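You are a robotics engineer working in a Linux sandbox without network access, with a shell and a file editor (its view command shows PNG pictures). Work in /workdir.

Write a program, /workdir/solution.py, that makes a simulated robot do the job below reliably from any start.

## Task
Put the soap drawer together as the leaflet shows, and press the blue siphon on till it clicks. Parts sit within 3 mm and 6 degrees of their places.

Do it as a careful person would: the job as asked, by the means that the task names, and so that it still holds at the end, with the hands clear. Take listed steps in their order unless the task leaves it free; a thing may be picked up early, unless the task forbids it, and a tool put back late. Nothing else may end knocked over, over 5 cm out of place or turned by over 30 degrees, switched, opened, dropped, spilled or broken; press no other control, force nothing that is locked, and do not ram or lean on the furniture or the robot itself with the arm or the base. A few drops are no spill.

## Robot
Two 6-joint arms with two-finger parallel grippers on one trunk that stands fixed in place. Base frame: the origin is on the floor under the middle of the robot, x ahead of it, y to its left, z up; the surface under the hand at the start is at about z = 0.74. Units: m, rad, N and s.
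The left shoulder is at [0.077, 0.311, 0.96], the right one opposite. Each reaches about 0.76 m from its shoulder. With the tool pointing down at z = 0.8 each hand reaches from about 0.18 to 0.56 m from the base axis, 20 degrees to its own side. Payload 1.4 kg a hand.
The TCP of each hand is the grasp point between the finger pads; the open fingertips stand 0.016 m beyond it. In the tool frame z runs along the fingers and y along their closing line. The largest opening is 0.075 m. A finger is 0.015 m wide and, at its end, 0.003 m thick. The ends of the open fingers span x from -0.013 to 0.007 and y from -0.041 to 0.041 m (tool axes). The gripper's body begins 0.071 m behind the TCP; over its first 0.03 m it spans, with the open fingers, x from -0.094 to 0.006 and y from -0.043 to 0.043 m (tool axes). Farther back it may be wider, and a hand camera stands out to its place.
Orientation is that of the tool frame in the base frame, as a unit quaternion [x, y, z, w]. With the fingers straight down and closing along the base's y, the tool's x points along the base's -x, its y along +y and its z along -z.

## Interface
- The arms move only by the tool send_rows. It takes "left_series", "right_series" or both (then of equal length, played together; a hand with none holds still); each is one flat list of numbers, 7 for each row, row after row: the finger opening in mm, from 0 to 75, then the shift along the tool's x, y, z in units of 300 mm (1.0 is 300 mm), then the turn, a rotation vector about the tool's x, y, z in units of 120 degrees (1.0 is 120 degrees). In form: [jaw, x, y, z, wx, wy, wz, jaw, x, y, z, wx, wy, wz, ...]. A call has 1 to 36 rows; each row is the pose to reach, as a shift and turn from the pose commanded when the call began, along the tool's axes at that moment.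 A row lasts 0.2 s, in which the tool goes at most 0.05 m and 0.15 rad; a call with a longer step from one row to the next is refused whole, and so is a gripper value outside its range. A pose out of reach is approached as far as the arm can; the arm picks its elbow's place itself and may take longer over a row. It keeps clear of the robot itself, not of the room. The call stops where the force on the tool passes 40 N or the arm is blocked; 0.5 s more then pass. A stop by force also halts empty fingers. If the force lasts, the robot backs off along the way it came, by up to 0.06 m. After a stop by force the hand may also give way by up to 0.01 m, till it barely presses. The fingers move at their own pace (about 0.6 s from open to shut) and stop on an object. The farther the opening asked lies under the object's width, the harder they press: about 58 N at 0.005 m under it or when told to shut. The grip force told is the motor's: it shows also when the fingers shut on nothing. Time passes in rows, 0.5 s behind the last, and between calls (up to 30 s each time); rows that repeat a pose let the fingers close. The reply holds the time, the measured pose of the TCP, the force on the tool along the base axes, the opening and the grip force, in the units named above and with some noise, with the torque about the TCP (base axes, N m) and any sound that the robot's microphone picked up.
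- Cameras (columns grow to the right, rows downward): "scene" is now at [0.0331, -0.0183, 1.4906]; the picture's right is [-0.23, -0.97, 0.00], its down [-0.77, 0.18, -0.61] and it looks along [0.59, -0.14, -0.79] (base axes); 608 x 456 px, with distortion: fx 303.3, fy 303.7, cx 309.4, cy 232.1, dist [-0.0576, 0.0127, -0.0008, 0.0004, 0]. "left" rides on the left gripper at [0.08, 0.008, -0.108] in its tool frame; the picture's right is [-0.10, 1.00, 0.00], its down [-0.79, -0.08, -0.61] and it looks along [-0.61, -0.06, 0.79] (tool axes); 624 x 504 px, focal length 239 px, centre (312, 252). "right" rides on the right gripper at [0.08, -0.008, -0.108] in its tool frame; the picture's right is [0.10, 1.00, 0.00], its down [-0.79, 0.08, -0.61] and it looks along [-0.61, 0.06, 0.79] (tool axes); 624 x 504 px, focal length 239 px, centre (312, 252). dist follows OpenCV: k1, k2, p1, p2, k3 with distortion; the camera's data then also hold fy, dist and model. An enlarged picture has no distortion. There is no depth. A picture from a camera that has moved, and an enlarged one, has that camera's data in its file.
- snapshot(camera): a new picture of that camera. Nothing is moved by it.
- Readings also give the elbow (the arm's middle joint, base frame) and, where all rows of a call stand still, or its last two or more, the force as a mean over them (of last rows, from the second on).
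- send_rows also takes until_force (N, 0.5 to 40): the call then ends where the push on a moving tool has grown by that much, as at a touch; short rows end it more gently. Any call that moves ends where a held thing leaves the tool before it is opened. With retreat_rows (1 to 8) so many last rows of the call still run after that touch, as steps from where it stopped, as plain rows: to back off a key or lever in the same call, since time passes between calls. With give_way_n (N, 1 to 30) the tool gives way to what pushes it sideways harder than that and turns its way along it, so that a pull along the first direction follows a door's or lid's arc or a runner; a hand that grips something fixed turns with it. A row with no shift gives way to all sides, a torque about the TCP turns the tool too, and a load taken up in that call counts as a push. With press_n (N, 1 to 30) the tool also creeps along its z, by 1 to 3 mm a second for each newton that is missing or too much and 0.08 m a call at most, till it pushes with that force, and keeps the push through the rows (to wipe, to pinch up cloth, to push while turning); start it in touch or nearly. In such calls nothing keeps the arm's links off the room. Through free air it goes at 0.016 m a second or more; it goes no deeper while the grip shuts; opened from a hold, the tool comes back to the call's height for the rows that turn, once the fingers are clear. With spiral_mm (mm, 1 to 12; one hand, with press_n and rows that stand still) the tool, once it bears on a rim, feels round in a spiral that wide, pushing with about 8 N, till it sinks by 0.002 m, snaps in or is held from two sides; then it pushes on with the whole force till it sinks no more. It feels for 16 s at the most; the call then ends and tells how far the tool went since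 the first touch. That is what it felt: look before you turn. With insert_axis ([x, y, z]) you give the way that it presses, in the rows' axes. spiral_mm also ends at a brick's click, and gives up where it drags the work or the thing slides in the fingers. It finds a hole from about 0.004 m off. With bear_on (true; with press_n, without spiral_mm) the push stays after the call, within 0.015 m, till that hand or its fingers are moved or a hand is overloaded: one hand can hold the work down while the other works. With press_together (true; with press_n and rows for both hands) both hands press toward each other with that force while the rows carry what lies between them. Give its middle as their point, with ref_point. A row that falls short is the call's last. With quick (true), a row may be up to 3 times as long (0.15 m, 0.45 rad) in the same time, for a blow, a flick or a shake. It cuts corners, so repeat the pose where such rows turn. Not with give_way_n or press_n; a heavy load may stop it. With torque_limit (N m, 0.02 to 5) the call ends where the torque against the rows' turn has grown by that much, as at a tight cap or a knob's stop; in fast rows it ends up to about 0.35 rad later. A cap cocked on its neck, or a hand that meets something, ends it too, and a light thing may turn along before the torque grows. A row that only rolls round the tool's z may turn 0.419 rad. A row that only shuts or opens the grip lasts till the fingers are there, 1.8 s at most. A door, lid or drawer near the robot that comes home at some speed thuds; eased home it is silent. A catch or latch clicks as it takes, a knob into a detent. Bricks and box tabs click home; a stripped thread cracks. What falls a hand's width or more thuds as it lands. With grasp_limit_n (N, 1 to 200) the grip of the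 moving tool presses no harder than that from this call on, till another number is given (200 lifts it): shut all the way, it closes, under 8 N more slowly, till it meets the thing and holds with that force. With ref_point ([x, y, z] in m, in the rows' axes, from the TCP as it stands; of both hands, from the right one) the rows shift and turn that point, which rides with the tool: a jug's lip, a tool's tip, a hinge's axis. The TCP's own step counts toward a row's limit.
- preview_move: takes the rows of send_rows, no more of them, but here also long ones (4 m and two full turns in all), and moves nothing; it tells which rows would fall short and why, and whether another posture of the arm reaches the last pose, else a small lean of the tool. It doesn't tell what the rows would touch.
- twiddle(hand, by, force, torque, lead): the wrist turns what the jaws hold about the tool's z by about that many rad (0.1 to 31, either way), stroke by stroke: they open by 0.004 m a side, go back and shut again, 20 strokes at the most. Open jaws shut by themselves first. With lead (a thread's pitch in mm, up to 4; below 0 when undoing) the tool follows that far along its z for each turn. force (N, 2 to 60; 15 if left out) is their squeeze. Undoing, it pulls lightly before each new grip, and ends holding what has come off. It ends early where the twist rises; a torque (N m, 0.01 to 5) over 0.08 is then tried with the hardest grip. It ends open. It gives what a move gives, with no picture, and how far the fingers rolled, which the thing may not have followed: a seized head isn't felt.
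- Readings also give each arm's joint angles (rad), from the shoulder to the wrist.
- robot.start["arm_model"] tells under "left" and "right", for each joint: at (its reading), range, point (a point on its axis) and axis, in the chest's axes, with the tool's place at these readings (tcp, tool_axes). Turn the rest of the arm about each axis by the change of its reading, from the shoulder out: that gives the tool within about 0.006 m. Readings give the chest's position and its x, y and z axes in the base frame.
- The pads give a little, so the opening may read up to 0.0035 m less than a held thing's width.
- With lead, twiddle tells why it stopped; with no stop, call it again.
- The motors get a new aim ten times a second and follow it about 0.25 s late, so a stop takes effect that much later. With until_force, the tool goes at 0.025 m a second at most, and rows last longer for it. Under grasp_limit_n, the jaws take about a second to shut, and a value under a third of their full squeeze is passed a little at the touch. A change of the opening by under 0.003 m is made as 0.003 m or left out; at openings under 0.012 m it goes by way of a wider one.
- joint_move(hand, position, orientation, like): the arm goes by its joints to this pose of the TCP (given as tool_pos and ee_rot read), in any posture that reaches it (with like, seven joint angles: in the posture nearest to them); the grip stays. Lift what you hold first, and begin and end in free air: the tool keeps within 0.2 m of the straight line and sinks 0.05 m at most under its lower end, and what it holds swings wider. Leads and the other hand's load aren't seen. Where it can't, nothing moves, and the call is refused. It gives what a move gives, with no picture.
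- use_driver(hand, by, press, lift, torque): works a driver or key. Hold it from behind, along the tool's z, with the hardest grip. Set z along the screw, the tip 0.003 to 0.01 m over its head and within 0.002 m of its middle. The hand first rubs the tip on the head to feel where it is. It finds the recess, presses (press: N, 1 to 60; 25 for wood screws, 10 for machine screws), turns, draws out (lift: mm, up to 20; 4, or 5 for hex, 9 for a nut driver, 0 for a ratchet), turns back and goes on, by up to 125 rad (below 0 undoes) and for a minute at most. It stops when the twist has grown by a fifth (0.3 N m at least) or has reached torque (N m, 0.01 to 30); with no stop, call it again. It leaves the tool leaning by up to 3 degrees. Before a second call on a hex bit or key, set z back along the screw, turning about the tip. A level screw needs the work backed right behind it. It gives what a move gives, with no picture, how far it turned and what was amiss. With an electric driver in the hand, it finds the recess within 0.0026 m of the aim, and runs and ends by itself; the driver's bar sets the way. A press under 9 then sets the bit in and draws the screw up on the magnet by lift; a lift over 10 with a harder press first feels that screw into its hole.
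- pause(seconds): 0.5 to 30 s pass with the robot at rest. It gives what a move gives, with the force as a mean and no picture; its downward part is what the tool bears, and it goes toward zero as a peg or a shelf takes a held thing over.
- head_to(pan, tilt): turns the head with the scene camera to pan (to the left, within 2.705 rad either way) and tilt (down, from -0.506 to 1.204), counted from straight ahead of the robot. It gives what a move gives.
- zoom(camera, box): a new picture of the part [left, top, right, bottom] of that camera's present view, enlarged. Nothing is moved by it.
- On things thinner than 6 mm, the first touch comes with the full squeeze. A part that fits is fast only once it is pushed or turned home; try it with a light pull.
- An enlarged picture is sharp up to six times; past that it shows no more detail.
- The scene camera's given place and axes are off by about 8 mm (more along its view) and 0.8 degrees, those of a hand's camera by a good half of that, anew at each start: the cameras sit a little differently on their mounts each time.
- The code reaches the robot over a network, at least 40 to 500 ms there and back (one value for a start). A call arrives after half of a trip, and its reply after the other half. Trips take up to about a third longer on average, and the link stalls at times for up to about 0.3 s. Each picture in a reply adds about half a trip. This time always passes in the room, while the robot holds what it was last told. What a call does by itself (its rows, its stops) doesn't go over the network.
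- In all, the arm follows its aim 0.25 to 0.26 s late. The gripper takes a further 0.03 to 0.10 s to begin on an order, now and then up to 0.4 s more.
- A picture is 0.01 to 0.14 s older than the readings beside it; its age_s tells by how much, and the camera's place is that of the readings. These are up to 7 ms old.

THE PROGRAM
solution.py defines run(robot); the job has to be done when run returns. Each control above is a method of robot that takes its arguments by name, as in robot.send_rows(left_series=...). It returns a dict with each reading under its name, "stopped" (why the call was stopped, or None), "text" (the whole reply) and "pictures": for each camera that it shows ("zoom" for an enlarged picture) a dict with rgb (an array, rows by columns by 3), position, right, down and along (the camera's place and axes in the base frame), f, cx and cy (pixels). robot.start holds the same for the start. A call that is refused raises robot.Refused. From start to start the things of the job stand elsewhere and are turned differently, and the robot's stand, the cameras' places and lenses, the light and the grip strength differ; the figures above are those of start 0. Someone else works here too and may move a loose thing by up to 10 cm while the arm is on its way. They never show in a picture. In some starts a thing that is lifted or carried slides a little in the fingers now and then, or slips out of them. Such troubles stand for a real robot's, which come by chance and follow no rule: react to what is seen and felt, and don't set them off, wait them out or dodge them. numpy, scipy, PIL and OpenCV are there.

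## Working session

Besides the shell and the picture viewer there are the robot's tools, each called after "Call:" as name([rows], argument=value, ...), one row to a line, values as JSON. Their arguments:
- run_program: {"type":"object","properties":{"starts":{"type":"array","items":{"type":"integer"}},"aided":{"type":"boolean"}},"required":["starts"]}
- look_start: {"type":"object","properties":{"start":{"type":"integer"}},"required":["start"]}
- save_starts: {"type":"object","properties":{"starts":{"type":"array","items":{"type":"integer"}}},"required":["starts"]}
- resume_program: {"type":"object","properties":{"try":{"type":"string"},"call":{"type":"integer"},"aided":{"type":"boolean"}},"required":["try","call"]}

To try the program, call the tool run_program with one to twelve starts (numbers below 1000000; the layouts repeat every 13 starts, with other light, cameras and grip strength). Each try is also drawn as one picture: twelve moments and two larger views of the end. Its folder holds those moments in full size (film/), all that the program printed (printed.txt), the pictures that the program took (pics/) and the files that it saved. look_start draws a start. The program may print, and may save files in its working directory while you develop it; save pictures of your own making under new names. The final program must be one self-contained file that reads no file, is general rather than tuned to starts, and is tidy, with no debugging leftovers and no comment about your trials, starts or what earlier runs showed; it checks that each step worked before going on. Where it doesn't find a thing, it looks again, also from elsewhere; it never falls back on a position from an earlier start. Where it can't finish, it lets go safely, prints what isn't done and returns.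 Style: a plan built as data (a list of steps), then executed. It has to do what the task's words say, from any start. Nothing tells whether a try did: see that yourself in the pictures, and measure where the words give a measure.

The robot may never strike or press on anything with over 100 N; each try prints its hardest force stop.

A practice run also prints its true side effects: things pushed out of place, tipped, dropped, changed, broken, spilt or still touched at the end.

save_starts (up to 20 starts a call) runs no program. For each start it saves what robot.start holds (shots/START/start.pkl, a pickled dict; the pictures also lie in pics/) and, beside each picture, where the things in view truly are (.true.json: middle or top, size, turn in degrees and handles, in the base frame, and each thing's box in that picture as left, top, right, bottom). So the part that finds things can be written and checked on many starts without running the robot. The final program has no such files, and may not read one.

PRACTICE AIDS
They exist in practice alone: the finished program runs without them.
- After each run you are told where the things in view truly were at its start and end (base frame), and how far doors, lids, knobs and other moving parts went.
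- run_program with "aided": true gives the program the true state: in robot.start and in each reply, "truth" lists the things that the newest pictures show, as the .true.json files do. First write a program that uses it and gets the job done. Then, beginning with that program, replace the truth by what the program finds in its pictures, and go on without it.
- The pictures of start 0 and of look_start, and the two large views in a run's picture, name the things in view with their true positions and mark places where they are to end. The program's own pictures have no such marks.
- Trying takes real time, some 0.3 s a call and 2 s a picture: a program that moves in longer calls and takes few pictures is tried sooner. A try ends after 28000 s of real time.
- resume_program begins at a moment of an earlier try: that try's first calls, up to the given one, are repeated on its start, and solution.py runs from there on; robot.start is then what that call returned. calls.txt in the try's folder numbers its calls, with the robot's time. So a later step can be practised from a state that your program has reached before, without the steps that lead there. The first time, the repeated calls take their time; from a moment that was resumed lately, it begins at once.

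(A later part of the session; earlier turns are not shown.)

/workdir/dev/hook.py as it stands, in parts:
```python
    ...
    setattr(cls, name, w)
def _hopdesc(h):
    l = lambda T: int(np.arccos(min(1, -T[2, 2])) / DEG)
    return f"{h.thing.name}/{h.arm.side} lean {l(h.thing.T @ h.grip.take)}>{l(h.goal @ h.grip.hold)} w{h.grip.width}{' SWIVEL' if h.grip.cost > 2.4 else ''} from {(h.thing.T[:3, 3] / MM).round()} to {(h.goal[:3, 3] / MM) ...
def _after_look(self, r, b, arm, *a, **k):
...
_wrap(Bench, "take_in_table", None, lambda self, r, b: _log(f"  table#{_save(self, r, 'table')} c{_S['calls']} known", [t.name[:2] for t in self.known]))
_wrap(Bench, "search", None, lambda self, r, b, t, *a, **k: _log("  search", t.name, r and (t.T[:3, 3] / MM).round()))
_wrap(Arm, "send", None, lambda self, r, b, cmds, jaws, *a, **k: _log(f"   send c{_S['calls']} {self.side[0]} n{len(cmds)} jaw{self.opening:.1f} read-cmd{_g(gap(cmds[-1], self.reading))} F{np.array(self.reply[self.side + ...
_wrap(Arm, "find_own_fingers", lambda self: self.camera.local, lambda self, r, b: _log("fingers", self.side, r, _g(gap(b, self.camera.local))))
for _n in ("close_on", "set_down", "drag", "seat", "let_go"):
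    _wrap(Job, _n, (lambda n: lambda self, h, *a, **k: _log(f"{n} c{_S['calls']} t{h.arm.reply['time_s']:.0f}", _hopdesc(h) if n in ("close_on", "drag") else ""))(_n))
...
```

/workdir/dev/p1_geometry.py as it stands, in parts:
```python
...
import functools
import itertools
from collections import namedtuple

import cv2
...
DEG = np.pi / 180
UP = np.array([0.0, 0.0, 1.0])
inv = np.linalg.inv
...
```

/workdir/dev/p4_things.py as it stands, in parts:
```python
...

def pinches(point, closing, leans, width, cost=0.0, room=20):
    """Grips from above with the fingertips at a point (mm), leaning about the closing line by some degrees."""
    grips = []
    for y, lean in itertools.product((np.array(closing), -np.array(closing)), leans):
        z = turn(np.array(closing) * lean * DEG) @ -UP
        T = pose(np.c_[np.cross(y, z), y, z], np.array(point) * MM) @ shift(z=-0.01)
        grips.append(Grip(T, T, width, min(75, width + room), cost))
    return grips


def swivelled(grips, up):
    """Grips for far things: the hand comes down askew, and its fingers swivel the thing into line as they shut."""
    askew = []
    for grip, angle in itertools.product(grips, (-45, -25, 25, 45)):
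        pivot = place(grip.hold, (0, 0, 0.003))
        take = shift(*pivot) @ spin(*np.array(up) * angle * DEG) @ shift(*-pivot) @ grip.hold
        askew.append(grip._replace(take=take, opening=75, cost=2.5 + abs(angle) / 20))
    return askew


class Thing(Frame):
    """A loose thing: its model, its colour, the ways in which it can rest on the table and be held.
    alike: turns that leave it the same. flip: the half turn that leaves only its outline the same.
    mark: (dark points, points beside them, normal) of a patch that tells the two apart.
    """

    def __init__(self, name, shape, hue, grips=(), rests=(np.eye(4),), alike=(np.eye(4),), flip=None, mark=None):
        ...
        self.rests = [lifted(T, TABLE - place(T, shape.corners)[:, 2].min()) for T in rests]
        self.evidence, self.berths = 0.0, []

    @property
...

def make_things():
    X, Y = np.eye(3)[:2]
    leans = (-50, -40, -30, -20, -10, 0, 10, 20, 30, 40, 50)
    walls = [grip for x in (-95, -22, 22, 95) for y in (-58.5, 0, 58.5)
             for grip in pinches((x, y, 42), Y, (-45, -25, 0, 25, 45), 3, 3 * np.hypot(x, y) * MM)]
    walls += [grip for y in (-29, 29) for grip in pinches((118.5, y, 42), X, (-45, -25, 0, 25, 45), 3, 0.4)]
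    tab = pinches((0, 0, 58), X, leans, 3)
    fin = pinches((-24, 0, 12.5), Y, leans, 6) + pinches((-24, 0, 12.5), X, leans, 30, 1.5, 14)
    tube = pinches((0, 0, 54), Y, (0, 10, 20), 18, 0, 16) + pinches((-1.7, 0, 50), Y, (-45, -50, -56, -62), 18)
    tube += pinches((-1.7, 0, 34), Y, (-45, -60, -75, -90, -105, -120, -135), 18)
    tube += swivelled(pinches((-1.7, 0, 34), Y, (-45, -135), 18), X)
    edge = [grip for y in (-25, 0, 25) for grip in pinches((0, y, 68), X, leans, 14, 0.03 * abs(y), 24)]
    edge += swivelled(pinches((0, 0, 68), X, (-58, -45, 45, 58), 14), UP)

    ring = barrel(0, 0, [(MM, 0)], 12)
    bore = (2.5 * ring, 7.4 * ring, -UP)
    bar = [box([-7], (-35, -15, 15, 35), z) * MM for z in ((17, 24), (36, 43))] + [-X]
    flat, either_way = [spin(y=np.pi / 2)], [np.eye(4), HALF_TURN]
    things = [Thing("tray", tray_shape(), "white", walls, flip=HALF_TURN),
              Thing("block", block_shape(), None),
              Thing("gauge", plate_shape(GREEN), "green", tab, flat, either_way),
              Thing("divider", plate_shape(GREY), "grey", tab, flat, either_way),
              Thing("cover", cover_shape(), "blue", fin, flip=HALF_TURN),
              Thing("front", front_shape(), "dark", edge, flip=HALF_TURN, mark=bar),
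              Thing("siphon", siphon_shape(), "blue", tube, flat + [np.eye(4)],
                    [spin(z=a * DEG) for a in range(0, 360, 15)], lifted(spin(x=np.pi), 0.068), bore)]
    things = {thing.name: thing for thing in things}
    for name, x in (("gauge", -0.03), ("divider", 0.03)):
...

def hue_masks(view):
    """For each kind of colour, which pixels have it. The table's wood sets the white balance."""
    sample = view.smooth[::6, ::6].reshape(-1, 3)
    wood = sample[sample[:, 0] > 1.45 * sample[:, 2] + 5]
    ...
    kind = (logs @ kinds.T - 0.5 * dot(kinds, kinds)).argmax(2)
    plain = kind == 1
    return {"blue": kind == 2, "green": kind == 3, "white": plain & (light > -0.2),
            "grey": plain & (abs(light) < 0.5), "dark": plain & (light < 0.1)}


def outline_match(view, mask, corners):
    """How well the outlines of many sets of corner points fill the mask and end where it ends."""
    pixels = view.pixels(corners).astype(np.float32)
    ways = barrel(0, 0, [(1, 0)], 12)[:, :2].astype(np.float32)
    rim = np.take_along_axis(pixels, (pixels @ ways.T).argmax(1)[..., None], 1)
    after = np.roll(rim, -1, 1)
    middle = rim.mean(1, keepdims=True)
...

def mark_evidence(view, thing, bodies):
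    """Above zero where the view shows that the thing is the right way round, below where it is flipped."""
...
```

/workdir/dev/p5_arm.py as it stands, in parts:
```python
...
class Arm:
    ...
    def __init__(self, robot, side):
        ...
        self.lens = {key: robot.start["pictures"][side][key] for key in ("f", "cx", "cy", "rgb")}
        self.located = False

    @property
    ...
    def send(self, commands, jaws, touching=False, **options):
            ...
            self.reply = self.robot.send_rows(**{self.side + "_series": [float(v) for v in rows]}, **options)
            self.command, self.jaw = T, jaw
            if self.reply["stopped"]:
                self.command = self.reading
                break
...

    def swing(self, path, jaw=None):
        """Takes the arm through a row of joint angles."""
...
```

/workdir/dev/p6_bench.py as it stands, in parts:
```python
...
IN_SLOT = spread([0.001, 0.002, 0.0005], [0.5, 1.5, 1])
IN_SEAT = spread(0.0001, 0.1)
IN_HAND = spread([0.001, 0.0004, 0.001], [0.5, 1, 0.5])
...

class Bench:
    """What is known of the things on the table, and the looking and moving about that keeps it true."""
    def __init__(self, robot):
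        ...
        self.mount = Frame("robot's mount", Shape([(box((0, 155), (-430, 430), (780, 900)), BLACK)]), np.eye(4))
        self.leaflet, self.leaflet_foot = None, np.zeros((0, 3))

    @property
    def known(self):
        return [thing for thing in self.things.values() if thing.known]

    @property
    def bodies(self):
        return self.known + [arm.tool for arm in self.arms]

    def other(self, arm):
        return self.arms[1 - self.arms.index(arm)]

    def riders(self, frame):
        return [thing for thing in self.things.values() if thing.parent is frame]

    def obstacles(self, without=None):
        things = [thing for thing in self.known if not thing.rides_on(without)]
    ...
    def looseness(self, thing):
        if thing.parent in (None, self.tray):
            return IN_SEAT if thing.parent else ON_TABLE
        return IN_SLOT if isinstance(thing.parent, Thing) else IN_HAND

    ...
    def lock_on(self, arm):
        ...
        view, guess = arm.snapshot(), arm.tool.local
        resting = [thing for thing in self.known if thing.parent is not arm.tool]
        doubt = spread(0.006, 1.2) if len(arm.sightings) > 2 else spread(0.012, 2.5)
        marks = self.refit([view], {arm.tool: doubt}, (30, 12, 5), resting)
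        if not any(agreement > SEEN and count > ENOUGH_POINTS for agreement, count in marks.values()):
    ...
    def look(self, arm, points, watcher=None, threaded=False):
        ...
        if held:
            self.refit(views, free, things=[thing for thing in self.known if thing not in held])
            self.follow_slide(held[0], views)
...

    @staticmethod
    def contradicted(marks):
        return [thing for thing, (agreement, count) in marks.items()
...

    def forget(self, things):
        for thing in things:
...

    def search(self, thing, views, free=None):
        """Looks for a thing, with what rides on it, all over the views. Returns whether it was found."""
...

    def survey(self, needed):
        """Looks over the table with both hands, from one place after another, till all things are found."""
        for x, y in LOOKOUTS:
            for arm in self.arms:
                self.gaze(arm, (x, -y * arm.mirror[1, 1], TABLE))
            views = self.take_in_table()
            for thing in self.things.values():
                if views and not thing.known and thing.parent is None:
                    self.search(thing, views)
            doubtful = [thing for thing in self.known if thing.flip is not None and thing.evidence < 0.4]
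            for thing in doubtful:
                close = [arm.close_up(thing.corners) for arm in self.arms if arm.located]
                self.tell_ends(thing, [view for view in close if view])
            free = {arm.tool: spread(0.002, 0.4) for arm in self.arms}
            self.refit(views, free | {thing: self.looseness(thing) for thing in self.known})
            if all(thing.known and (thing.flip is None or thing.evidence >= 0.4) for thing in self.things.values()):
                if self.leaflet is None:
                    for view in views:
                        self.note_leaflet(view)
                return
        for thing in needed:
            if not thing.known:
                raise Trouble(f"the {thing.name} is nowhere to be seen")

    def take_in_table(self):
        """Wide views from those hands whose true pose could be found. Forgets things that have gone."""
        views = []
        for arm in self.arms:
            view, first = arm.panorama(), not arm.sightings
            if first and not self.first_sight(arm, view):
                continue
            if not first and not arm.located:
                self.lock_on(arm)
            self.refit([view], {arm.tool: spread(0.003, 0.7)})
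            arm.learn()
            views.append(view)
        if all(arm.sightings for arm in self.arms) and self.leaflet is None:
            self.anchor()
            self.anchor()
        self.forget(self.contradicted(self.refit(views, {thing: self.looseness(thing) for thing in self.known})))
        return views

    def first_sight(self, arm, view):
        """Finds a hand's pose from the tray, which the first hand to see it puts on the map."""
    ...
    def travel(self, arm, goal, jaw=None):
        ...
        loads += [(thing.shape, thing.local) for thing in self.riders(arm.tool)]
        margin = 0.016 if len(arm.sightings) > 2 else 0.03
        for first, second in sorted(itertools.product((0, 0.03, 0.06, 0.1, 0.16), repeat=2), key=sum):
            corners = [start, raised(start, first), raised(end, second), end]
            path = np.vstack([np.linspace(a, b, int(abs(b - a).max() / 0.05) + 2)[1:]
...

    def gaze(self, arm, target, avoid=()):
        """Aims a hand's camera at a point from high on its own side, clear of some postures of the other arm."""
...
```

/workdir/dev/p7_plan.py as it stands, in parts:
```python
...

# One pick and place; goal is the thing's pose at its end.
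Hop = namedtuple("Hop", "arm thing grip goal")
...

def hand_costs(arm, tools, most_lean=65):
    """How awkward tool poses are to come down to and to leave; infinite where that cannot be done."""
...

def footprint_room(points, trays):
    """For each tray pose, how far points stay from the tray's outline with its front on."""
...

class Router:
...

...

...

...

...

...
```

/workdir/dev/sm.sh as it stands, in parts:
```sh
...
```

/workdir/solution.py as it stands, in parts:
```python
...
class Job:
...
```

View /tmp/a.png

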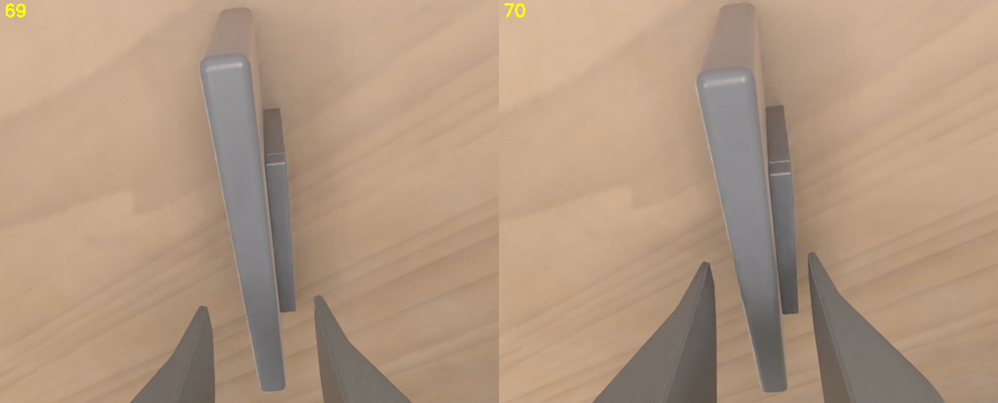

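```bash
cd /workdir/dev; cp -r /workdir/dev /tmp/dev_bak1; python - <<'EOF'
from ed import *
# ---- things
between('p4_things.py','def pinches(','def swivelled(','''def pinches(point, closing, leans, width, cost=0.0, room=20):
    """Grips with the fingertips at a point (mm), leaning from above (or from +x) about the closing line by degrees."""
    grips = []
    for y, lean in itertools.product((closing, -closing), leans):
        z = turn(closing * lean * DEG) @ -(FORWARD if closing[2] else UP)
        T = pose(np.c_[np.cross(y, z), y, z], np.array(point) * MM) @ shift(z=-0.01)
        grips.append(Grip(T, T, width, min(75, width + room), cost))
    return grips


def skimming(grips, floor):
    """Grips for a thing that lies with +x up, moved so that the fingertips just clear a floor (mm)."""
    def moved(grip):
        tips = place(grip.hold, hand_shape(round(grip.opening)).corners)
        T = shift(x=(floor + 0.2) * MM - tips[inv(grip.hold)[2, :3] @ tips.T + inv(grip.hold)[2, 3] > 0, 0].min()) @ grip.hold
        return grip._replace(take=T, hold=T)

    return [moved(grip) for grip in grips]


''')
sub('p4_things.py','''        tips = place(grip.hold, hand_shape(round(grip.opening)).corners)
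        T = shift(x=(floor + 0.2) * MM - tips[inv(grip.hold)[2, :3] @ tips.T + inv(grip.hold)[2, 3] > 0, 0].min()) @ grip.hold
''','''        corners = hand_shape(round(grip.opening)).corners
        T = shift(x=(floor + 0.2) * MM - place(grip.hold, corners[corners[:, 2] > 0])[:, 0].min()) @ grip.hold
''')
sub('p1_geometry.py','UP = np.array([0.0, 0.0, 1.0])','FORWARD, LEFT, UP = np.eye(3)')
sub('p4_things.py','''        self.evidence, self.berths = 0.0, []
''','''        self.evidence, self.berths, self.slanted, self.dropped_at = 0.0, [], False, None
''')
sub('p4_things.py','''    mark: (dark points, points beside them, normal) of a patch that tells the two apart.
''','''    mark: (dark points, points beside them, normal) of a patch that tells the two apart.
    berths: (thing, pose in it) where it may sit. slanted: it lies neither there nor at rest on the table.
''')
between('p4_things.py','def make_things','    ring = barrel','''def make_things():
    X, Y = FORWARD, LEFT
    leans = (-50, -40, -30, -20, -10, 0, 10, 20, 30, 40, 50)
    walls = [grip for x, y in itertools.product((-95, -22, 22, 95), (-58.5, 0, 58.5)) for ledge in [x < 0 and y <= 0]
             for grip in pinches((x, y + ledge * (1.5 if y else -1.5), 42), Y, (-45, -25, 0, 25, 45), 3 + 3 * ledge,
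                                 3 * np.hypot(x, y) * MM)]
    walls += [grip for y in (-29, 29) for grip in pinches((118.5, y, 42), X, (-45, -25, 0, 25, 45), 3, 0.4)]

    plate = pinches((0, 0, 58), X, leans, 3) + pinches((0, 0, 64), X, (-90, -65, 65, 90), 3, 1.5, 12)
    for z, angles in ((41, (0, 30, 60, 90)), (25, (60, 90, 120)), (9, (90, 120, 150, 180))):
        plate += pinches((0, -18, z), X, angles, 3, 1.5, 12)
    plate += skimming(pinches((0, 0, 61), Y, (45, 50, 70, 90), 23.8, 1.5, 14), -1.5)
    plate += skimming(pinches((0, 0, 30), Y, (50, 70, 90, 110, 130), 54.4, 2, 14), -1.5)
    plate += skimming([grip for y in (-20, 20) for grip in pinches((0, y, 25), UP, (-25, 0, 25), 50.3, 2, 12)], -1.5)

    fin = pinches((-24, 0, 12.5), Y, leans, 6) + pinches((-24, 0, 12.5), X, leans, 30, 1.5, 14)
    fin += [grip for x in (-40, 40) for grip in pinches((x, 0, 2), Y, (-40, 0, 40), 54, 3, 12)]
    tube = pinches((0, 0, 54), Y, (0, 10, 20), 18, 0, 16) + pinches((-1.7, 0, 50), Y, (-45, -50, -56, -62), 18)
    tube += pinches((-1.7, 0, 34), Y, (-45, -60, -75, -90, -105, -120, -135), 18)
    tube += pinches((0, 0, 59), Y, (0, -30, -60, -90), 18, 2, 8) + pinches((0, 0, 9), Y, (-90, -120, -150, 180), 18, 2, 8)
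    tube += swivelled(pinches((-1.7, 0, 34), Y, (-45, -135), 18), X)
    edge = [grip for y in (-25, 0, 25) for grip in pinches((0, y, 68), X, leans, 14, 0.03 * abs(y), 24)]
    edge += swivelled(pinches((0, 0, 68), X, (-58, -45, 45, 58), 14), UP)
    edge += skimming([grip for y in (-28.35, 28.35)
                      for grip in pinches((0, y, 37), Y, (40, 45, 52, 70, 90, 110, 130), 14.7, 1.5, 16)], 7)

''')
sub('p4_things.py','"green", tab, flat','"green", plate, flat')
sub('p4_things.py','"grey", tab, flat','"grey", plate, flat')
sub('p4_things.py','"dark", edge, flip=HALF_TURN','"dark", edge, [np.eye(4), spin(y=-np.pi / 2)], flip=HALF_TURN')
sub('p4_things.py','def mark_evidence(','''def guess_slanted(views, thing, bodies, count=5):
    """Poses at any slant, near where a thing fell, that best cover the unexplained patches of its colour."""
    rng = np.random.default_rng(0)
    ways = barrel(0, 0, [(1, 0)], 12)[:, :2]
    hull = thing.shape.corners[ConvexHull(thing.shape.corners).vertices]
    hull = hull[np.unique((hull / 0.004).round(), axis=0, return_index=True)[1]]
    skin = thing.shape.dots[rng.choice(len(thing.shape.dots), 40)]
    skin = np.vstack([skin, (skin + thing.shape.middle) / 2])[:60]
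    clues, seeds = [], []
    for view in views:
        grid = np.stack(np.meshgrid(*(np.arange(1.5, size, 4) for size in view.size)), -1)
        depth, _, which = (a.reshape(grid.shape[:2] + a.shape[1:]) for a in render(view, grid.reshape(-1, 2), bodies))
        taken = np.isin(which, [k for k, body in enumerate(bodies) if getattr(body, "hue", thing.hue) == thing.hue])
        patch = hue_masks(view, which == 0)[thing.hue][1::4, 1::4]
        patch &= cv2.dilate(taken.astype(np.uint8), np.ones((3, 3))) == 0
        patch &= norm((view.on_level(grid, TABLE + 0.03) - thing.dropped_at)[..., :2], axis=2) < 0.16
        patch = cv2.morphologyEx(patch.astype(np.uint8), cv2.MORPH_OPEN, np.ones((2, 2))) > 0
        away = cv2.distanceTransform((~patch & ~taken).astype(np.uint8), cv2.DIST_L2, 3) * 4
        scale = view.f / norm(view.camera.T[:3, 3] - thing.dropped_at)
        spots = grid[patch][rng.permutation(patch.sum())[:100]]
        clues.append((view, depth, away / scale, spots @ ways.T, scale, patch.sum() * 16 / scale ** 2))
        seeds += [view.on_level(spots, TABLE + height) for height in (0.01, 0.03, 0.05, 0.07)]
    seeds = np.vstack(seeds)
    if not len(seeds):
        return []

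    def merit(poses, blur):
        corners, points, total = place(poses, hull), place(poses, skin), 0
        for view, depth, away, spots, scale, area in clues:
            reach = (view.pixels(corners) @ ways.T).max(1)
            if len(spots):
                outside = (spots - reach[:, None]).max(2) / scale
                total = total + area * np.clip(1 - outside / blur, 0, 1).mean(1)
            column, row = np.moveaxis(np.clip(view.pixels(points) / 4, 0, np.array(depth.shape[::-1]) - 1).astype(int), -1, 0)
            shown = norm(points - view.camera.T[:3, 3], axis=2) < depth[row, column] + MM
            size = np.prod(np.sort(reach[:, :6] + reach[:, 6:], 1)[:, [0, -1]], 1) / scale ** 2
            total = total - 1.5 * size * (shown * np.minimum(1, away[row, column] / blur)).mean(1)
        return total - 0.2 * np.maximum(0, TABLE - corners[..., 2].min(1))

    def poses_of(turns, middles):
        poses = np.tile(np.eye(4), (len(middles), 1, 1))
        poses[:, :3, :3] = turns.as_matrix()
        poses[:, :3, 3] = middles - turns.apply(thing.shape.middle)
        return poses

    turns = Rotation.random(6000, random_state=0)
    middles = seeds[rng.choice(len(seeds), 6000)] + rng.normal(0, 0.008, (6000, 3))
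    best = np.argsort(-merit(poses_of(turns, middles), 0.01))[:40]
    for size in np.geomspace(1, 0.08, 22):
        family = np.repeat(best, 30)
        jitter = rng.normal(0, size, (len(family), 6)) * spread(0.006, 14) * (np.arange(len(family)) % 30 > 0)[:, None]
        turns, middles = Rotation.from_rotvec(jitter[:, 3:]) * turns[family], middles[family] + jitter[:, :3]
        merits = merit(poses_of(turns, middles), 0.0015 + 0.008 * size)
        best = merits.reshape(-1, 30).argmax(1) + np.arange(0, len(family), 30)
    guesses = []
    for T in poses_of(turns, middles)[best[np.argsort(-merits[best])]]:
        if all(norm(place(T, hull)[:, None] - place(other, hull), axis=2).min(1).max() > 0.006 for other in guesses):
            guesses.append(T)
    return guesses[:count]


def mark_evidence(''')
between('p4_things.py','def hue_masks','    sample =','''def hue_masks(view, tray=None):
    """For each kind of colour, which pixels have it. The table's wood sets the white balance.

    tray: a coarse mask of the tray, inside which only its tint tells the grey plate from shaded white.
    """
''')
between('p4_things.py','    plain = kind == 1','def outline_match','''    plain = kind == 1
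    grey, dark = plain & (abs(light) < 0.5), plain & (light < 0.1)
    if tray is not None and tray.any():
        tray = cv2.resize(cv2.dilate(tray.astype(np.uint8), np.ones((3, 3))), tuple(view.size)) > 0
        tint = cv2.GaussianBlur(logs[..., 2] - logs[..., :2].mean(2), (0, 0), 2)
        tinted = plain & (tint > np.median(tint[tray]) + 0.05)
        grey, dark = np.where(tray, tinted, grey), np.where(tray, tinted & dark, dark)
    return {"blue": kind == 2, "green": kind == 3, "white": plain & (light > -0.2), "grey": grey, "dark": dark}


''')
# ---- bench
sub('p6_bench.py','IN_SEAT = ','AT_A_SLANT = spread(0.0015, 2)\nIN_SEAT = ')
sub('p6_bench.py','''        if thing.parent in (None, self.tray):
            return IN_SEAT if thing.parent else ON_TABLE
''','''        if thing.parent is None:
            return AT_A_SLANT if thing.slanted else ON_TABLE
        if thing.parent is self.tray:
            return IN_SEAT
''')
between('p6_bench.py','    def search(','    @staticmethod\n    def in_sight','''    def search(self, thing, views, free=None, slanted=False):
        """Looks for a thing, with what rides on it, all over the views. Returns whether it was found."""
        riders, free = self.riders(thing), free or {}
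        guesses = [(None, T, False) for view in views for _, T in guess_poses(view, thing, riders, self.known)]
        if slanted:
            guesses += [(None, T, True) for T in guess_slanted(views, thing, self.bodies)]
        if thing.flip is not None:
            guesses += [(None, T @ thing.flip, slant) for _, T, slant in guesses]
        guesses += [(base, T, False) for base, T in thing.berths if base.known]
        before, tries = [frame.local for frame in free], [(0, (None, None, False), [frame.local for frame in free])]
        for thing.parent, thing.local, thing.slanted in guesses:
            looseness = IN_SLOT if thing.parent else 2.5 * self.looseness(thing)
            marks = self.refit(views, free | {thing: looseness}, (14, 5), [thing] + riders).values()
            score = sum(a * n for a, n in marks) / (sum(n for _, n in marks) + ENOUGH_POINTS) - 0.06 * thing.slanted
            if not (slanted and self.is_buried(thing)):
                tries.append((score, (thing.parent, thing.local, thing.slanted), [frame.local for frame in free]))
            for frame, local in zip(free, before):
                frame.local = local
        score, (thing.parent, thing.local, thing.slanted), poses = max(tries, key=lambda t: t[0])
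        if score < (0.55 if thing is self.tray else self.least_agreement(thing)) or not self.in_sight(thing, views):
            thing.parent, thing.local = None, None
            return False
        for frame, local in zip(free, poses):
            frame.local = local
        return True

    def is_buried(self, thing):
        """Whether a thing's pose has it sunk into the table or passing through something else."""
        others = [other for other in self.known if other is not thing and other is not thing.parent]
        return (thing.corners[:, 2].min() < TABLE - 0.003
                or any(thing.shape.touches(inv(other.T) @ thing.T, other.shape, -0.0027) for other in others))

''')
between('p6_bench.py','    @staticmethod\n    def contradicted','    def forget','''    def least_agreement(self, thing):
        """The agreement below which a thing counts as gone. Grey and wood show badly, and so does all in the tray."""
        faint = thing.hue in (None, "grey") or (thing is not self.tray and norm(thing.middle - self.tray.middle) < 0.12)
        return 0.65 * SEEN if faint else SEEN

    def contradicted(self, marks):
        return [thing for thing, (agreement, count) in marks.items()
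                if count > ENOUGH_POINTS and agreement < self.least_agreement(thing)]

''')
sub('p6_bench.py','''thing.hue in (None, "grey") or (thing is not self.tray and norm(thing.middle - self.tray.middle) < 0.12)
''','''thing.hue in (None, "grey") or (thing is not self.tray and thing.known and self.tray.known
                                                and footprint_room(thing.middle[None], self.tray.T)[0] < 0)
''')
between('p6_bench.py','    def survey(','    def first_sight','''    def survey(self, needed):
        """Looks over the table with the empty hands, from one place after another, till all things are found."""
        arms = [arm for arm in self.arms if not self.riders(arm.tool)]
        for thing in self.things.values():
            if thing.dropped_at is not None:
                self.find_dropped(thing)
        for x, y in LOOKOUTS:
            for arm in arms:
                busy = [] if len(arms) == 2 else [self.other(arm).angles]
                self.gaze(arm, (x, -y * arm.mirror[1, 1], TABLE), busy)
            views = self.take_in_table(arms)
            for thing in self.things.values():
                if views and not thing.known and thing.parent is None:
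                    self.search(thing, views)
            for thing in self.doubtful:
                self.tell_ends(thing, self.close_ups(arms, thing.corners))
            free = {arm.tool: spread(0.002, 0.4) for arm in arms}
            self.refit(views, free | {thing: self.looseness(thing) for thing in self.resting}, things=self.resting)
            if len(self.known) == len(self.things) and not self.doubtful:
                if self.leaflet is None:
                    for view in views:
                        self.note_leaflet(view)
                return
        for thing in needed:
            if not thing.known:
                raise Trouble(f"the {thing.name} is nowhere to be seen")

    def close_ups(self, arms, points):
        return [view for view in (arm.close_up(points) for arm in arms if arm.located) if view]

    def find_dropped(self, thing):
        """Looks from above and from the side at where a thing fell."""
        spot = np.r_[thing.dropped_at[:2], TABLE + 0.02]
        for near in sorted(self.arms, key=lambda arm: arm.mirror[1, 1] * spot[1]):
            self.gaze(near, spot)
            self.gaze(self.other(near), spot)
            self.gaze(near, spot, [self.other(near).angles], overhead=True)
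            views = self.take_in_table(self.arms)
            if not self.tray.known:
                self.search(self.tray, views)
            views = self.close_ups(self.arms, spot + box((-0.09, 0.09), (-0.09, 0.09), [0]))
            if views and self.tray.known and self.search(thing, views, slanted=True):
                if thing.flip is not None:
                    self.tell_ends(thing, views)
                break
        thing.dropped_at = None

    def take_in_table(self, arms):
        """Wide views from those hands whose true pose could be found. Forgets things that have gone."""
        views = []
        for arm in arms:
            view, first = arm.panorama(), not arm.sightings
            if first and not self.first_sight(arm, view):
                continue
            if not first and not arm.located:
                self.lock_on(arm)
            self.refit([view], {arm.tool: spread(0.003, 0.7)}, things=self.resting)
            arm.learn()
            views.append(view)
        if all(arm.sightings for arm in self.arms) and self.leaflet is None:
            self.anchor()
        marks = self.refit(views, {thing: self.looseness(thing) for thing in self.resting}, things=self.resting)
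        self.forget(self.contradicted(marks))
        return views

''')
sub('p6_bench.py','''    @property
    def bodies(self):''','''    @property
    def resting(self):
        return [thing for thing in self.known if not self.holder(thing)]

    @property
    def doubtful(self):
        """The things of which it is not yet sure which way round they are."""
        return [thing for thing in self.known if thing.parent is None and thing.flip is not None and thing.evidence < 0.4]

    @property
    def bodies(self):''')
sub('p6_bench.py','''    def riders(self''','''    def holder(self, thing):
        return next((arm for arm in self.arms if thing.parent is arm.tool), None)

    def riders(self''')
sub('p6_bench.py','''        resting = [thing for thing in self.known if thing.parent is not arm.tool]
''','')
sub('p6_bench.py','(30, 12, 5), resting)','(30, 12, 5), self.resting)')
sub('p6_bench.py','things=[thing for thing in self.known if thing not in held])','things=self.resting)')
between('p6_bench.py','    def gaze(',"            ahead =",'''    def gaze(self, arm, target, avoid=(), overhead=False):
        """Aims a hand's camera at a point from high on its own side, clear of some postures of the other arm."""
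        side = np.array([1, -arm.mirror[1, 1]])
        stands = [target[:2] + side * back for back in ((-0.05, 0.02), (-0.1, 0.06), (-0.1, 0.14)) if overhead]
        stands += [side * xy for xy in ((0.22, 0.33), (0.2, 0.42), (0.3, 0.5), (0.16, 0.5), (0.3, 0.6), (0.2, 0.62))]
        for room, stand, z in itertools.product((0.2, 0.15), stands, np.arange(1.2, 0.97, -0.02)):
            eye = np.r_[stand, z]
''')
sub('p6_bench.py','''        margin = 0.016 if len(arm.sightings) > 2 else 0.03
        for first, second in sorted(itertools.product((0, 0.03, 0.06, 0.1, 0.16), repeat=2), key=sum):
''','''        heights = sorted(itertools.product((0, 0.03, 0.06, 0.1, 0.16), repeat=2), key=sum)
        for margin, (first, second) in itertools.product((0.016 if len(arm.sightings) > 2 else 0.03, 0.005), heights):
''')
s=open('p7_plan.py').read(); i=s.index('def footprint_room'); j=s.index('class Router'); fr=s[i:j]; open('p7_plan.py','w').write(s[:i]+s[j:])
sub('p6_bench.py','class Bench:',fr+'class Bench:')
# ---- router
between('p7_plan.py','# One pick and place','def hand_costs','''# seat: the part's pose in its base. gates: heights above it at which the part has to thread in.
Step = namedtuple("Step", "part base seat gates most_lean click")

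# One pick and place. goal: the thing's pose at its end. step: the seat that this is, if it isn't on the table.
Hop = namedtuple("Hop", "arm thing grip goal step")


''')
between('p7_plan.py','    def __init__(self, bench, thing','        points = np.vstack([place(body.T','''    def __init__(self, bench, thing, step=None, spots=True):
        self.bench, self.thing, self.grips = bench, thing, list(thing.grips)
        holder = bench.holder(thing)
        if holder:
            self.grips.append(Grip(inv(thing.local), inv(thing.local), holder.opening + 1, holder.opening + 15, 0))
        self.holds = thing.alike[:, None] @ np.array([grip.hold for grip in self.grips])
        free, extra = self.free_spots() if spots else ([], [])
        seats = (self.free_slots() if spots else []) + ([step] if step else [])
        self.steps = [None] * (1 + len(free)) + seats
        self.places = np.array([thing.T] + free + [bench.things[seat.base].T @ seat.seat for seat in seats])
        self.cost = self.costs(self.places)
        self.cost[1:1 + len(free)] += np.reshape(extra, (-1, 1, 1, 1))
        if step:
            self.cost[-1] = 2 * self.costs(self.places[-1:], step.most_lean)[0]
        self.spots = slice(1, len(self.places) - bool(step))
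        self.checked = np.zeros(self.cost.shape, bool)
        takes = thing.T @ thing.alike[:, None] @ np.array([grip.take for grip in self.grips])
        self.cost[0] = [hand_costs(arm, takes) + [grip.cost for grip in self.grips] for arm in bench.arms]
        if holder:
            self.cost[0], self.checked[0] = np.inf, True
            self.cost[0, bench.arms.index(holder), 0, -1] = 0
        self.cost += bench.whims(self.cost.shape)

    def free_slots(self):
        """A plate can also be stood in its slot in the block, on any of its edges."""
        if not self.thing.name in ("gauge", "divider") or not self.bench.things["block"].known:
            return []
        slots = []
        for angle in np.arange(4) * np.pi / 2:
            T = spin(x=angle) @ shift(*-self.thing.shape.middle)
            T = self.thing.berths[0][1] @ lifted(T, -place(T, self.thing.shape.corners)[:, 2].min())
            slots.append(Step(self.thing.name, "block", T, (0.018,), 65, False))
        return slots

    def free_spots(self):
        """Poses at which the thing could be set down on the table, and what each costs."""
''')
sub('p7_plan.py','if not self.thing.name in (','if self.thing.name not in (')
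sub('p7_plan.py','''                        costs.append(far / 2 + 8 * max(0, 0.07 - room))
        self.spot_costs = np.array(costs)
        return spots
''','''                        costs.append(1.5 * far + 8 * max(0, 0.07 - room))
        return spots, costs
''')
sub('p7_plan.py','[self.bench.mount.shape.high[0], TABLE - 0.001]','[self.bench.mount.shape.high[0] + 0.02, TABLE - 0.001]')
sub('p7_plan.py','turned_grip(self.thing.grips[grip_index]','turned_grip(self.grips[grip_index]')
sub('p7_plan.py','for grip in self.thing.grips], 2)','for grip in self.grips], 2)')
sub('p7_plan.py','len(self.thing.grips)','len(self.grips)')
sub('p7_plan.py','self.grip(first, g), goal)','self.grip(first, g), goal, self.steps[end])')
sub('p7_plan.py','Hop(arm, tray, grip, trays[k])','Hop(arm, tray, grip, trays[k], None)')
sub('p6_bench.py','''        self.leaflet, self.leaflet_foot''','''        self.mishaps = 0
        self.leaflet, self.leaflet_foot''')
sub('p6_bench.py','''    def obstacles(''','''    def whims(self, shape):
        """Small extra costs by place, arm and grip that change after each mishap, so that a failed way isn't repeated."""
        rng, size = np.random.default_rng(self.mishaps), min(2, max(0, self.mishaps - 1))
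        return size * (rng.random((shape[0], 1, 1, 1)) / 2 + rng.random((1, shape[1], 1, shape[3])))

    def obstacles(''')
# ---- arm
sub('p5_arm.py','''    def swing(''','''    def rise(self, height):
        """Lifts the hand straight up by height, or as far as the joints allow."""
        ways = np.array([lifted(self.tool.T, height * share) for share in (1, 0.75, 0.5, 0.25)])
        q = self.solve(ways)
        ways = ways[((q > LOWEST + 0.03) & (q < HIGHEST - 0.03)).all(1)]
        if len(ways) and self.move(ways[0], pace=0.015):
            raise Trouble(f"the {self.side} hand is caught")

    def swing(''')
between('p5_arm.py','    @property\n    def heard_click','    @property\n    def angles','')
sub('p5_arm.py','''            self.command, self.jaw = T, jaw
''','''            self.command, self.jaw = T, jaw
            self.heard_click |= bool(re.search(r"heard:.*(snap|click)", self.reply["text"]))
''')
sub('p5_arm.py','        self.located = False\n','        self.located, self.heard_click = False, False\n')
sub('p1_geometry.py','import itertools\n','import itertools\nimport re\n')
EOF
cat > p8_job.py <<'EOF'


# ---------------------------------------------------------------- doing the job

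PLAN = [Step("gauge", "tray", shift(0.05, 0.02925, 0.0035), gates=(0.0515,), most_lean=50, click=False),
        Step("divider", "tray", shift(0, -0.02925, 0.0035), gates=(0.0515,), most_lean=50, click=False),
        Step("siphon", "tray", shift(-0.04, -0.02925, 0.007), gates=(0.029,), most_lean=22, click=True),
        Step("cover", "tray", shift(-0.061, -0.02925, 0.046), gates=(0.029, 0.009), most_lean=45, click=False),
        Step("front", "tray", shift(-0.1354, 0, 0), gates=(0.05,), most_lean=45, click=False)]
MOST_HOPS = 14


class Job:
    """Carries out the steps, one pick and place at a time, each planned from what the cameras have just shown."""

    def __init__(self, robot):
        self.bench = Bench(robot)
        self.tray, self.tray_placed, self.clicked = self.bench.tray, False, False
        for arm in self.bench.arms:
            arm.find_own_fingers()

    def misfit(self, step):
        """How far a part is from its seat, as a distance and an angle."""
        thing = self.bench.things[step.part]
        seats = self.tray.T @ step.seat @ thing.alike
        angle = min(norm(gap(thing.T, seat)[3:]) for seat in seats) if len(seats) < 3 else np.arccos(min(1, thing.T[2, 2]))
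        return norm(thing.middle - place(seats[0], thing.shape.middle)), angle

    def is_done(self, step):
        thing = self.bench.things[step.part]
        if not thing.known or thing.parent is not self.tray or (step.click and not self.clicked):
            return False
        distance, angle = self.misfit(step)
        return distance < 0.003 and angle < 6 * DEG

    def carry_out(self, step):
        self.bench.mishaps = 0
        for _ in range(MOST_HOPS):
            try:
                self.bench.survey([self.tray, self.bench.things[step.part]])
                if self.is_done(step):
                    return
                self.advance(step)
            except Trouble as trouble:
                print(f"{step.part}: {trouble}")
                self.recover()
        raise Trouble(f"the {step.part} would not go in")

    def advance(self, step):
        """Does the next pick and place toward a step's end."""
        bench, thing, index = self.bench, self.bench.things[step.part], [s.part for s in PLAN].index(step.part)
        cost, hops = Router(bench, thing, step).route([-1])
        held = [other for other in bench.known if bench.holder(other)]
        if held and (held != [thing] or not hops):
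            hops = Router(bench, held[0]).route(slice(1, None))[1]
        elif not held and (cost > 12 or not self.tray_placed):
            drag = plan_tray(bench, PLAN[index:], PLAN[:index], not hops)
            self.tray_placed = drag is None
            if drag and not drag[2]:
                return self.drag(*drag[:2])
            if drag:
                blocker = drag[2][0]
                hops = plan_clearing(bench, blocker, drag[1], next(s for s in PLAN if s.part == blocker.name)) or hops
        if not hops:
            raise Trouble(f"no way to bring the {thing.name} to its seat")
        self.hop(hops[0])

    def recover(self):
        """Raises the hands after a mishap, and opens them unless they hold a part."""
        self.bench.mishaps += 1
        for arm in self.bench.arms:
            for thing in self.bench.riders(arm.tool):
                if arm.opening < 1:
                    thing.dropped_at = thing.middle
                    self.bench.forget([thing])
            if arm.tool.T[2, 3] < TABLE + 0.14:
                if not self.bench.riders(arm.tool):
                    arm.grip(max(arm.jaw, arm.opening + 10))
                arm.rise(RISE)

    def finish(self):
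        """Sets down whatever is still held and takes the hands away."""
        for arm in self.bench.arms:
            try:
                for thing in self.bench.riders(arm.tool):
                    for hop in Router(self.bench, thing).route(slice(1, None))[1][:1]:
                        self.hop(hop)
                self.bench.travel(arm, arm.home)
            except Trouble as trouble:
                print(f"clearing up: {trouble}")
            for thing in self.bench.riders(arm.tool):
                arm.move(lifted(arm.tool.T, TABLE - thing.corners[:, 2].min()), until_force=15)
                arm.grip(75)
                arm.rise(RISE)

    # ------------------------------------------------------------ the hands' work

    def hop(self, hop):
        arm, thing = hop[:2]
        watcher = self.post_watcher(hop)
        on_peg = hop.step and hop.step.click and thing.parent is self.tray
        if not self.bench.holder(thing):
            height = 0.065 if thing.slanted or thing.parent is self.tray else 0.03
            self.close_on(hop)
            self.note_held(hop)
            if not on_peg:
                arm.rise(height)
                self.check(arm, [thing])
        if not hop.step:
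            return self.set_down(hop, watcher)
        base = self.bench.things[hop.step.base]
        seat = min(hop.step.seat @ thing.alike, key=lambda T: norm(gap(base.T @ T, hop.goal)[3:]))
        if not on_peg:
            self.thread(hop, base, seat, watcher)
        self.push_home(hop, base, seat, watcher)

    def post_watcher(self, hop):
        """Aims the idle hand's camera at the place where a hop ends."""
        watcher = self.bench.other(hop.arm)
        tools = np.array([hop.thing.T @ hop.grip.take, hop.goal @ hop.grip.hold])
        ends = hop.arm.solve(np.vstack([tools, lifted(tools, RISE)]))
        postures = np.vstack([ends, np.linspace(*ends[2:], 5)[1:-1]])
        self.bench.gaze(watcher, place(hop.goal, hop.thing.shape.middle), postures)
        self.bench.look(watcher, self.tray.corners)
        return watcher

    def steer(self, arm, aim, needed, watcher=None, tolerance=0.003, tries=3):
        """Brings a hand down till the pictures show it at the pose that aim() gives."""
        for _ in range(tries):
            if arm.settle(aim()):
                raise Trouble(f"the {arm.side} hand met something")
            self.check(arm, needed, watcher)
            miss = gap(arm.tool.T, aim())
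            if norm(miss[:3] * [1, 1, 0.4]) + 0.025 * norm(miss[3:]) < tolerance:
                return

    def check(self, arm, needed, watcher=None, threaded=False):
        """Looks at what is near the hand, and makes sure that the needed things are there."""
        near = np.vstack([place(thing.T, thing.shape.dots) for thing in needed])
        far = norm(near - arm.tool.T[:3, 3], axis=1)
        for thing in self.bench.look(arm, near[far < far.min() + 0.09], watcher, threaded):
            if thing in needed and not threaded:
                if thing.slanted:
                    thing.dropped_at = thing.middle
                    self.bench.forget([thing])
                raise Trouble(f"the {thing.name} is not where it was")

    def close_on(self, hop):
        """Comes down on a thing and shuts the fingers on it."""
        arm, thing, grip = hop[:3]
        self.bench.travel(arm, lifted(thing.T @ grip.take, RISE), grip.opening)
        self.check(arm, [thing])
        self.steer(arm, lambda: lifted(thing.T @ grip.take, 0.03), [thing])
        self.steer(arm, lambda: thing.T @ grip.take, [thing], tolerance=0.002)
        if np.ptp(thing.corners[:, 2]) < 0.006:
            arm.move(lifted(thing.T @ grip.take, -0.004), touching=True, pace=0.003)
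        arm.grip(0)
        if not max(1, grip.width - 3.7) < arm.opening < grip.width + 1.7:
            raise Trouble(f"the fingers shut to {arm.opening:.1f} mm on the {thing.name}")

    def note_held(self, hop):
        """Puts a thing in the hand on the map, centred and squared up between the fingers."""
        arm, thing, grip = hop[:3]
        off = gap(grip.hold, inv(thing.T) @ arm.tool.T) * np.allclose(grip.take, grip.hold)
        across = grip.hold[:3, 1]
        hold = nudged(grip.hold, np.r_[off[:3] - across * (off[:3] @ across), across * (off[3:] @ across)])
        thing.parent, thing.local, thing.slanted = arm.tool, inv(hold), False

    def let_go(self, hop, base=None, local=None):
        arm, thing, grip = hop[:3]
        arm.grip(min(grip.opening, grip.width + 14))
        thing.parent, thing.local = base, local if base else thing.settled()
        arm.rise(RISE)

    def set_down(self, hop, watcher):
        arm, thing = hop[:2]
        self.bench.travel(arm, lifted(hop.goal, 0.03) @ inv(thing.local))
        self.check(arm, [thing], watcher)
        self.steer(arm, lambda: lifted(hop.goal, 0.006) @ inv(thing.local), [thing], watcher)
        arm.move(lifted(hop.goal, -0.002) @ inv(thing.local), touching=True, pace=0.004)
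        self.let_go(hop)

    def drag(self, hop, way):
        """Slides the tray along the table by one of its walls."""
        self.post_watcher(hop)
        self.close_on(hop)
        hold = inv(self.tray.T) @ hop.arm.tool.T
        try:
            hop.arm.move(*(lifted(way, 0.002) @ hold), hop.goal @ hold, touching=True)
        finally:
            self.tray.local = hop.arm.tool.T @ inv(hold)
            self.let_go(hop)
        self.tray_placed = True

    def thread(self, hop, base, seat, watcher):
        """Lines a held part up over its seat and lowers it through each gate in turn."""
        arm, thing = hop[:2]
        needed = [thing, base]

        def aim(height):
            return lifted(base.T @ seat, height) @ inv(thing.local)

        thing.berths.append((base, seat))
        self.bench.travel(arm, aim(hop.step.gates[0] + 0.022))
        self.check(arm, needed, watcher)
        for gate in hop.step.gates:
            for _ in range(5):
                self.steer(arm, lambda: aim(gate + 0.004), needed, watcher, 0.0013)
                arm.move(aim(gate - 0.009), touching=True, pace=0.004)
                self.check(arm, needed, watcher, threaded=True)
                if gap(aim(gate), arm.tool.T)[2] < -0.005:
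                    break
            else:
                raise Trouble(f"the {thing.name} does not thread in")

    def push_home(self, hop, base, seat, watcher):
        """Pushes a threaded part down, lightly or till it clicks, lets go and sees how it sits.

        The joints are soft: the farther below the seat the hand is sent, the harder it pushes.
        """
        arm, thing = hop[:2]
        home = base.T @ seat @ inv(thing.local)
        arm.heard_click = False
        arm.move(lifted(home, min(0.006, gap(home, arm.tool.T)[2])), lifted(home, -0.004), touching=True, pace=0.006)
        if hop.step.click:
            for depth in np.arange(0.008, 0.05, 0.004):
                if arm.heard_click or arm.move(lifted(home, -depth), touching=True, pace=0.002):
                    break
            self.clicked |= arm.heard_click
            arm.move(home, touching=True)
        self.check(arm, [thing, base], watcher, threaded=True)
        self.let_go(hop, base, lifted(seat, max(0, gap(base.T @ seat, thing.T)[2] - 0.002)))
        self.check(arm, [thing, base], watcher, threaded=True)
        self.bench.refit(self.bench.views, {thing: spread([0.0005, 0.0005, 0.002], 1)}, things=[thing])


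def run(robot):
    job = Job(robot)
    try:
        for step in PLAN:
            job.carry_out(step)
    except Trouble as trouble:
        print(trouble)
    job.finish()
    for step in PLAN:
        if not job.is_done(step):
            print(f"not done: the {step.part} is not in its place")
EOF
python - <<'EOF'
from ed import *
sub('hook.py','"seat", "let_go")','"thread", "push_home")')
sub('hook.py','''def _hopdesc(h):''','''def _hopdesc(h):
    h = h''')
sub('hook.py','''w{h.grip.width}{' SWIVEL' if h.grip.cost > 2.4 else ''}''','''w{h.grip.width:.0f}{'' if np.allclose(h.grip.take, h.grip.hold) else ' SWIVEL'}{' SLANT' if h.thing.slanted else ''}{' ' + h.step.base if h.step else ''}''')
sub('hook.py','''r and (t.T[:3, 3] / MM).round()))''','''r and ((t.middle / MM).round(), t.parent and t.parent.name, t.slanted and int(np.arccos(t.T[2, 2]) / DEG)), k.get("slanted") and _save(self, a[0], "drop") or ""))''')
sub('sm.sh','drag|seat|set_down','drag|thread|set_down'); sub('sm.sh','(seat|set_down)','(thread|set_down)')
sub('t13.py',"STEPS=[","STEPS=load(*sorted(p.split('/')[-1] for p in glob.glob('p[1-8]_*.py')))['PLAN']\n#[")
sub('t13.py',"('S' if h.grip.cost>2.4 else '')","('' if np.allclose(h.grip.take,h.grip.hold) else 'S')")
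EOF
./build.sh; timeout 550 python t13.py | cut -c1-260
```

```text
1840 ../solution.py
0 9s 15cm -6deg tr/l(0>0)@0.40,0.00 ga/r(20>20) [0.7] di/r(10>9) [0.2] si/r(33>55)@0.37,-0.32 si/r(0>0)@0.36,-0.03 [5.0] co/l(10>9)@0.34,-0.03 [0.2] fr/l(0>0)@0.27,0.00 [0.0]
1 10s 11cm 82deg tr/r(0>0)@0.37,0.00 ga/r(10>10) [0.2] di/r(10>10) [0.2] si/l(44>45)S@0.33,0.22 si/l(0>0)@0.36,0.05 [9.3] co/l(0>0)@0.38,0.07 [0.0] fr/l(58>58)S@0.50,0.22 fr/l(0>0)@0.44,0.12 [12.1]
2 9s 7cm 3deg tr/r(0>0)@0.40,0.00 ga/r(1>0) [0.1] di/r(10>9) [0.2] si/r(29>29)@0.31,-0.20 si/r(33>55)@0.37,0.18 si/l(0>0)@0.44,0.04 [11.0] co/l(9>9)@0.46,0.04 [0.4] fr/l(29>29)@0.54,0.04 [2.8]
3 5s ga/r(20>20) [0.6] di/r(20>20) [1.0] si/r(44>45)@0.46,-0.32 si/r(0>0)@0.35,-0.06 [5.0] co/l(0>0)@0.33,-0.06 [0.1] fr/l(9>9)@0.26,-0.03 [0.2]
4 14s clear: si/r(44>45)@0.28,0.09 15cm -3deg tr/l(0>0)@0.40,0.04 ga/r(1>0) [0.1] di/r(1>0) [0.5] si/l(0>0)@0.41,0.09 [0.0] co/l(0>0)@0.43,0.10 [0.0] fr/l(20>20)@0.51,0.31 fr/l(9>9)@0.50,0.14 [4.2]
5 15s clear: fr/l(0>0)@0.33,0.22 24cm 71deg tr/r(45>45)@0.40,0.04 ga/r(20>20) [0.6] di/r(10>9) [0.2] si/r(0>0)@0.34,-0.16 si/r(33>55)@0.37,-0.18 si/r(0>0)@0.36,0.05 [8.2] co/l(0>0)@0.34,0.06 [0.0] fr/l(0>0)@0.31,0.14 [0.0]
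6 9s 5cm 76deg tr/r(0>0)@0.40,-0.08 ga/r(1>0) [0.0] di/r(1>0) [0.0] si/r(29>29)@0.33,-0.33 si/r(33>55)@0.50,-0.18 si/r(0>0)@0.40,-0.03 [10.4] co/l(0>0)@0.41,-0.01 [0.1] fr/l(29>30)@0.47,0.04 [2.6]
7 14s clear: fr/l(19>20)@0.55,0.23 23cm 7deg tr/r(24>25)@0.37,0.00 ga/r(1>0) [0.0] di/r(1>0) [0.0] si/r(33>55)@0.50,-0.36 si/r(0>0)@0.36,0.05 [5.6] co/l(0>0)@0.38,0.07 [0.0] fr/l(9>10)@0.44,0.12 [0.5]
8 6s ga/l(30>30) [1.6] di/r(40>40) [2.5] si/l(33>55)@0.33,0.13 si/l(0>0)@0.46,0.16 [5.4] co/l(9>10)@0.46,0.18 [0.3] fr/l(45>45)S@0.32,0.05 fr/l(0>0)@0.48,0.26 [10.0]
9 5s ga/r(1>0) [0.0] di/r(1>0) [0.1] si/r(44>45)S@0.28,-0.23 si/r(0>0)@0.42,0.02 [10.0] co/l(0>0)@0.44,0.04 [0.1] fr/l(30>29)@0.50,0.27 fr/l(20>20)@0.51,0.08 [5.3]
10 14s clear: co/l(0>0)@0.37,0.09 20cm -38deg tr/r(24>24)@0.40,-0.04 ga/r(1>0) [0.3] di/r(1>0) [0.0] si/r(29>29)@0.55,-0.35 si/r(33>55)@0.55,-0.23 si/r(0>0)@0.38,-0.09 [11.0] co/r(9>9)@0.37,-0.10 [0.2] fr/l(9>9)@0.29,-0.11 [0.4]
11 19s clear: fr/l(0>0)@0.33,0.09 clear: si/r(44>45)@0.28,-0.09 22cm -27deg tr/l(24>24)@0.44,0.00 ga/r(10>9) [0.2] di/r(10>9) [0.2] si/l(0>0)@0.42,0.05 [0.0] co/l(0>0)@0.43,0.07 [0.2] fr/l(9>9)@0.48,0.13 [0.2]
12 9s 6cm -13deg tr/l(0>0)@0.40,-0.04 ga/r(1>0) [0.3] di/r(1>0) [0.1] si/r(0>0)@0.37,-0.33 si/r(33>55)@0.37,-0.36 si/r(0>0)@0.38,-0.09 [8.7] co/l(9>9)@0.37,-0.10 [1.0] fr/l(20>20)@0.29,-0.11 [0.7]
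```

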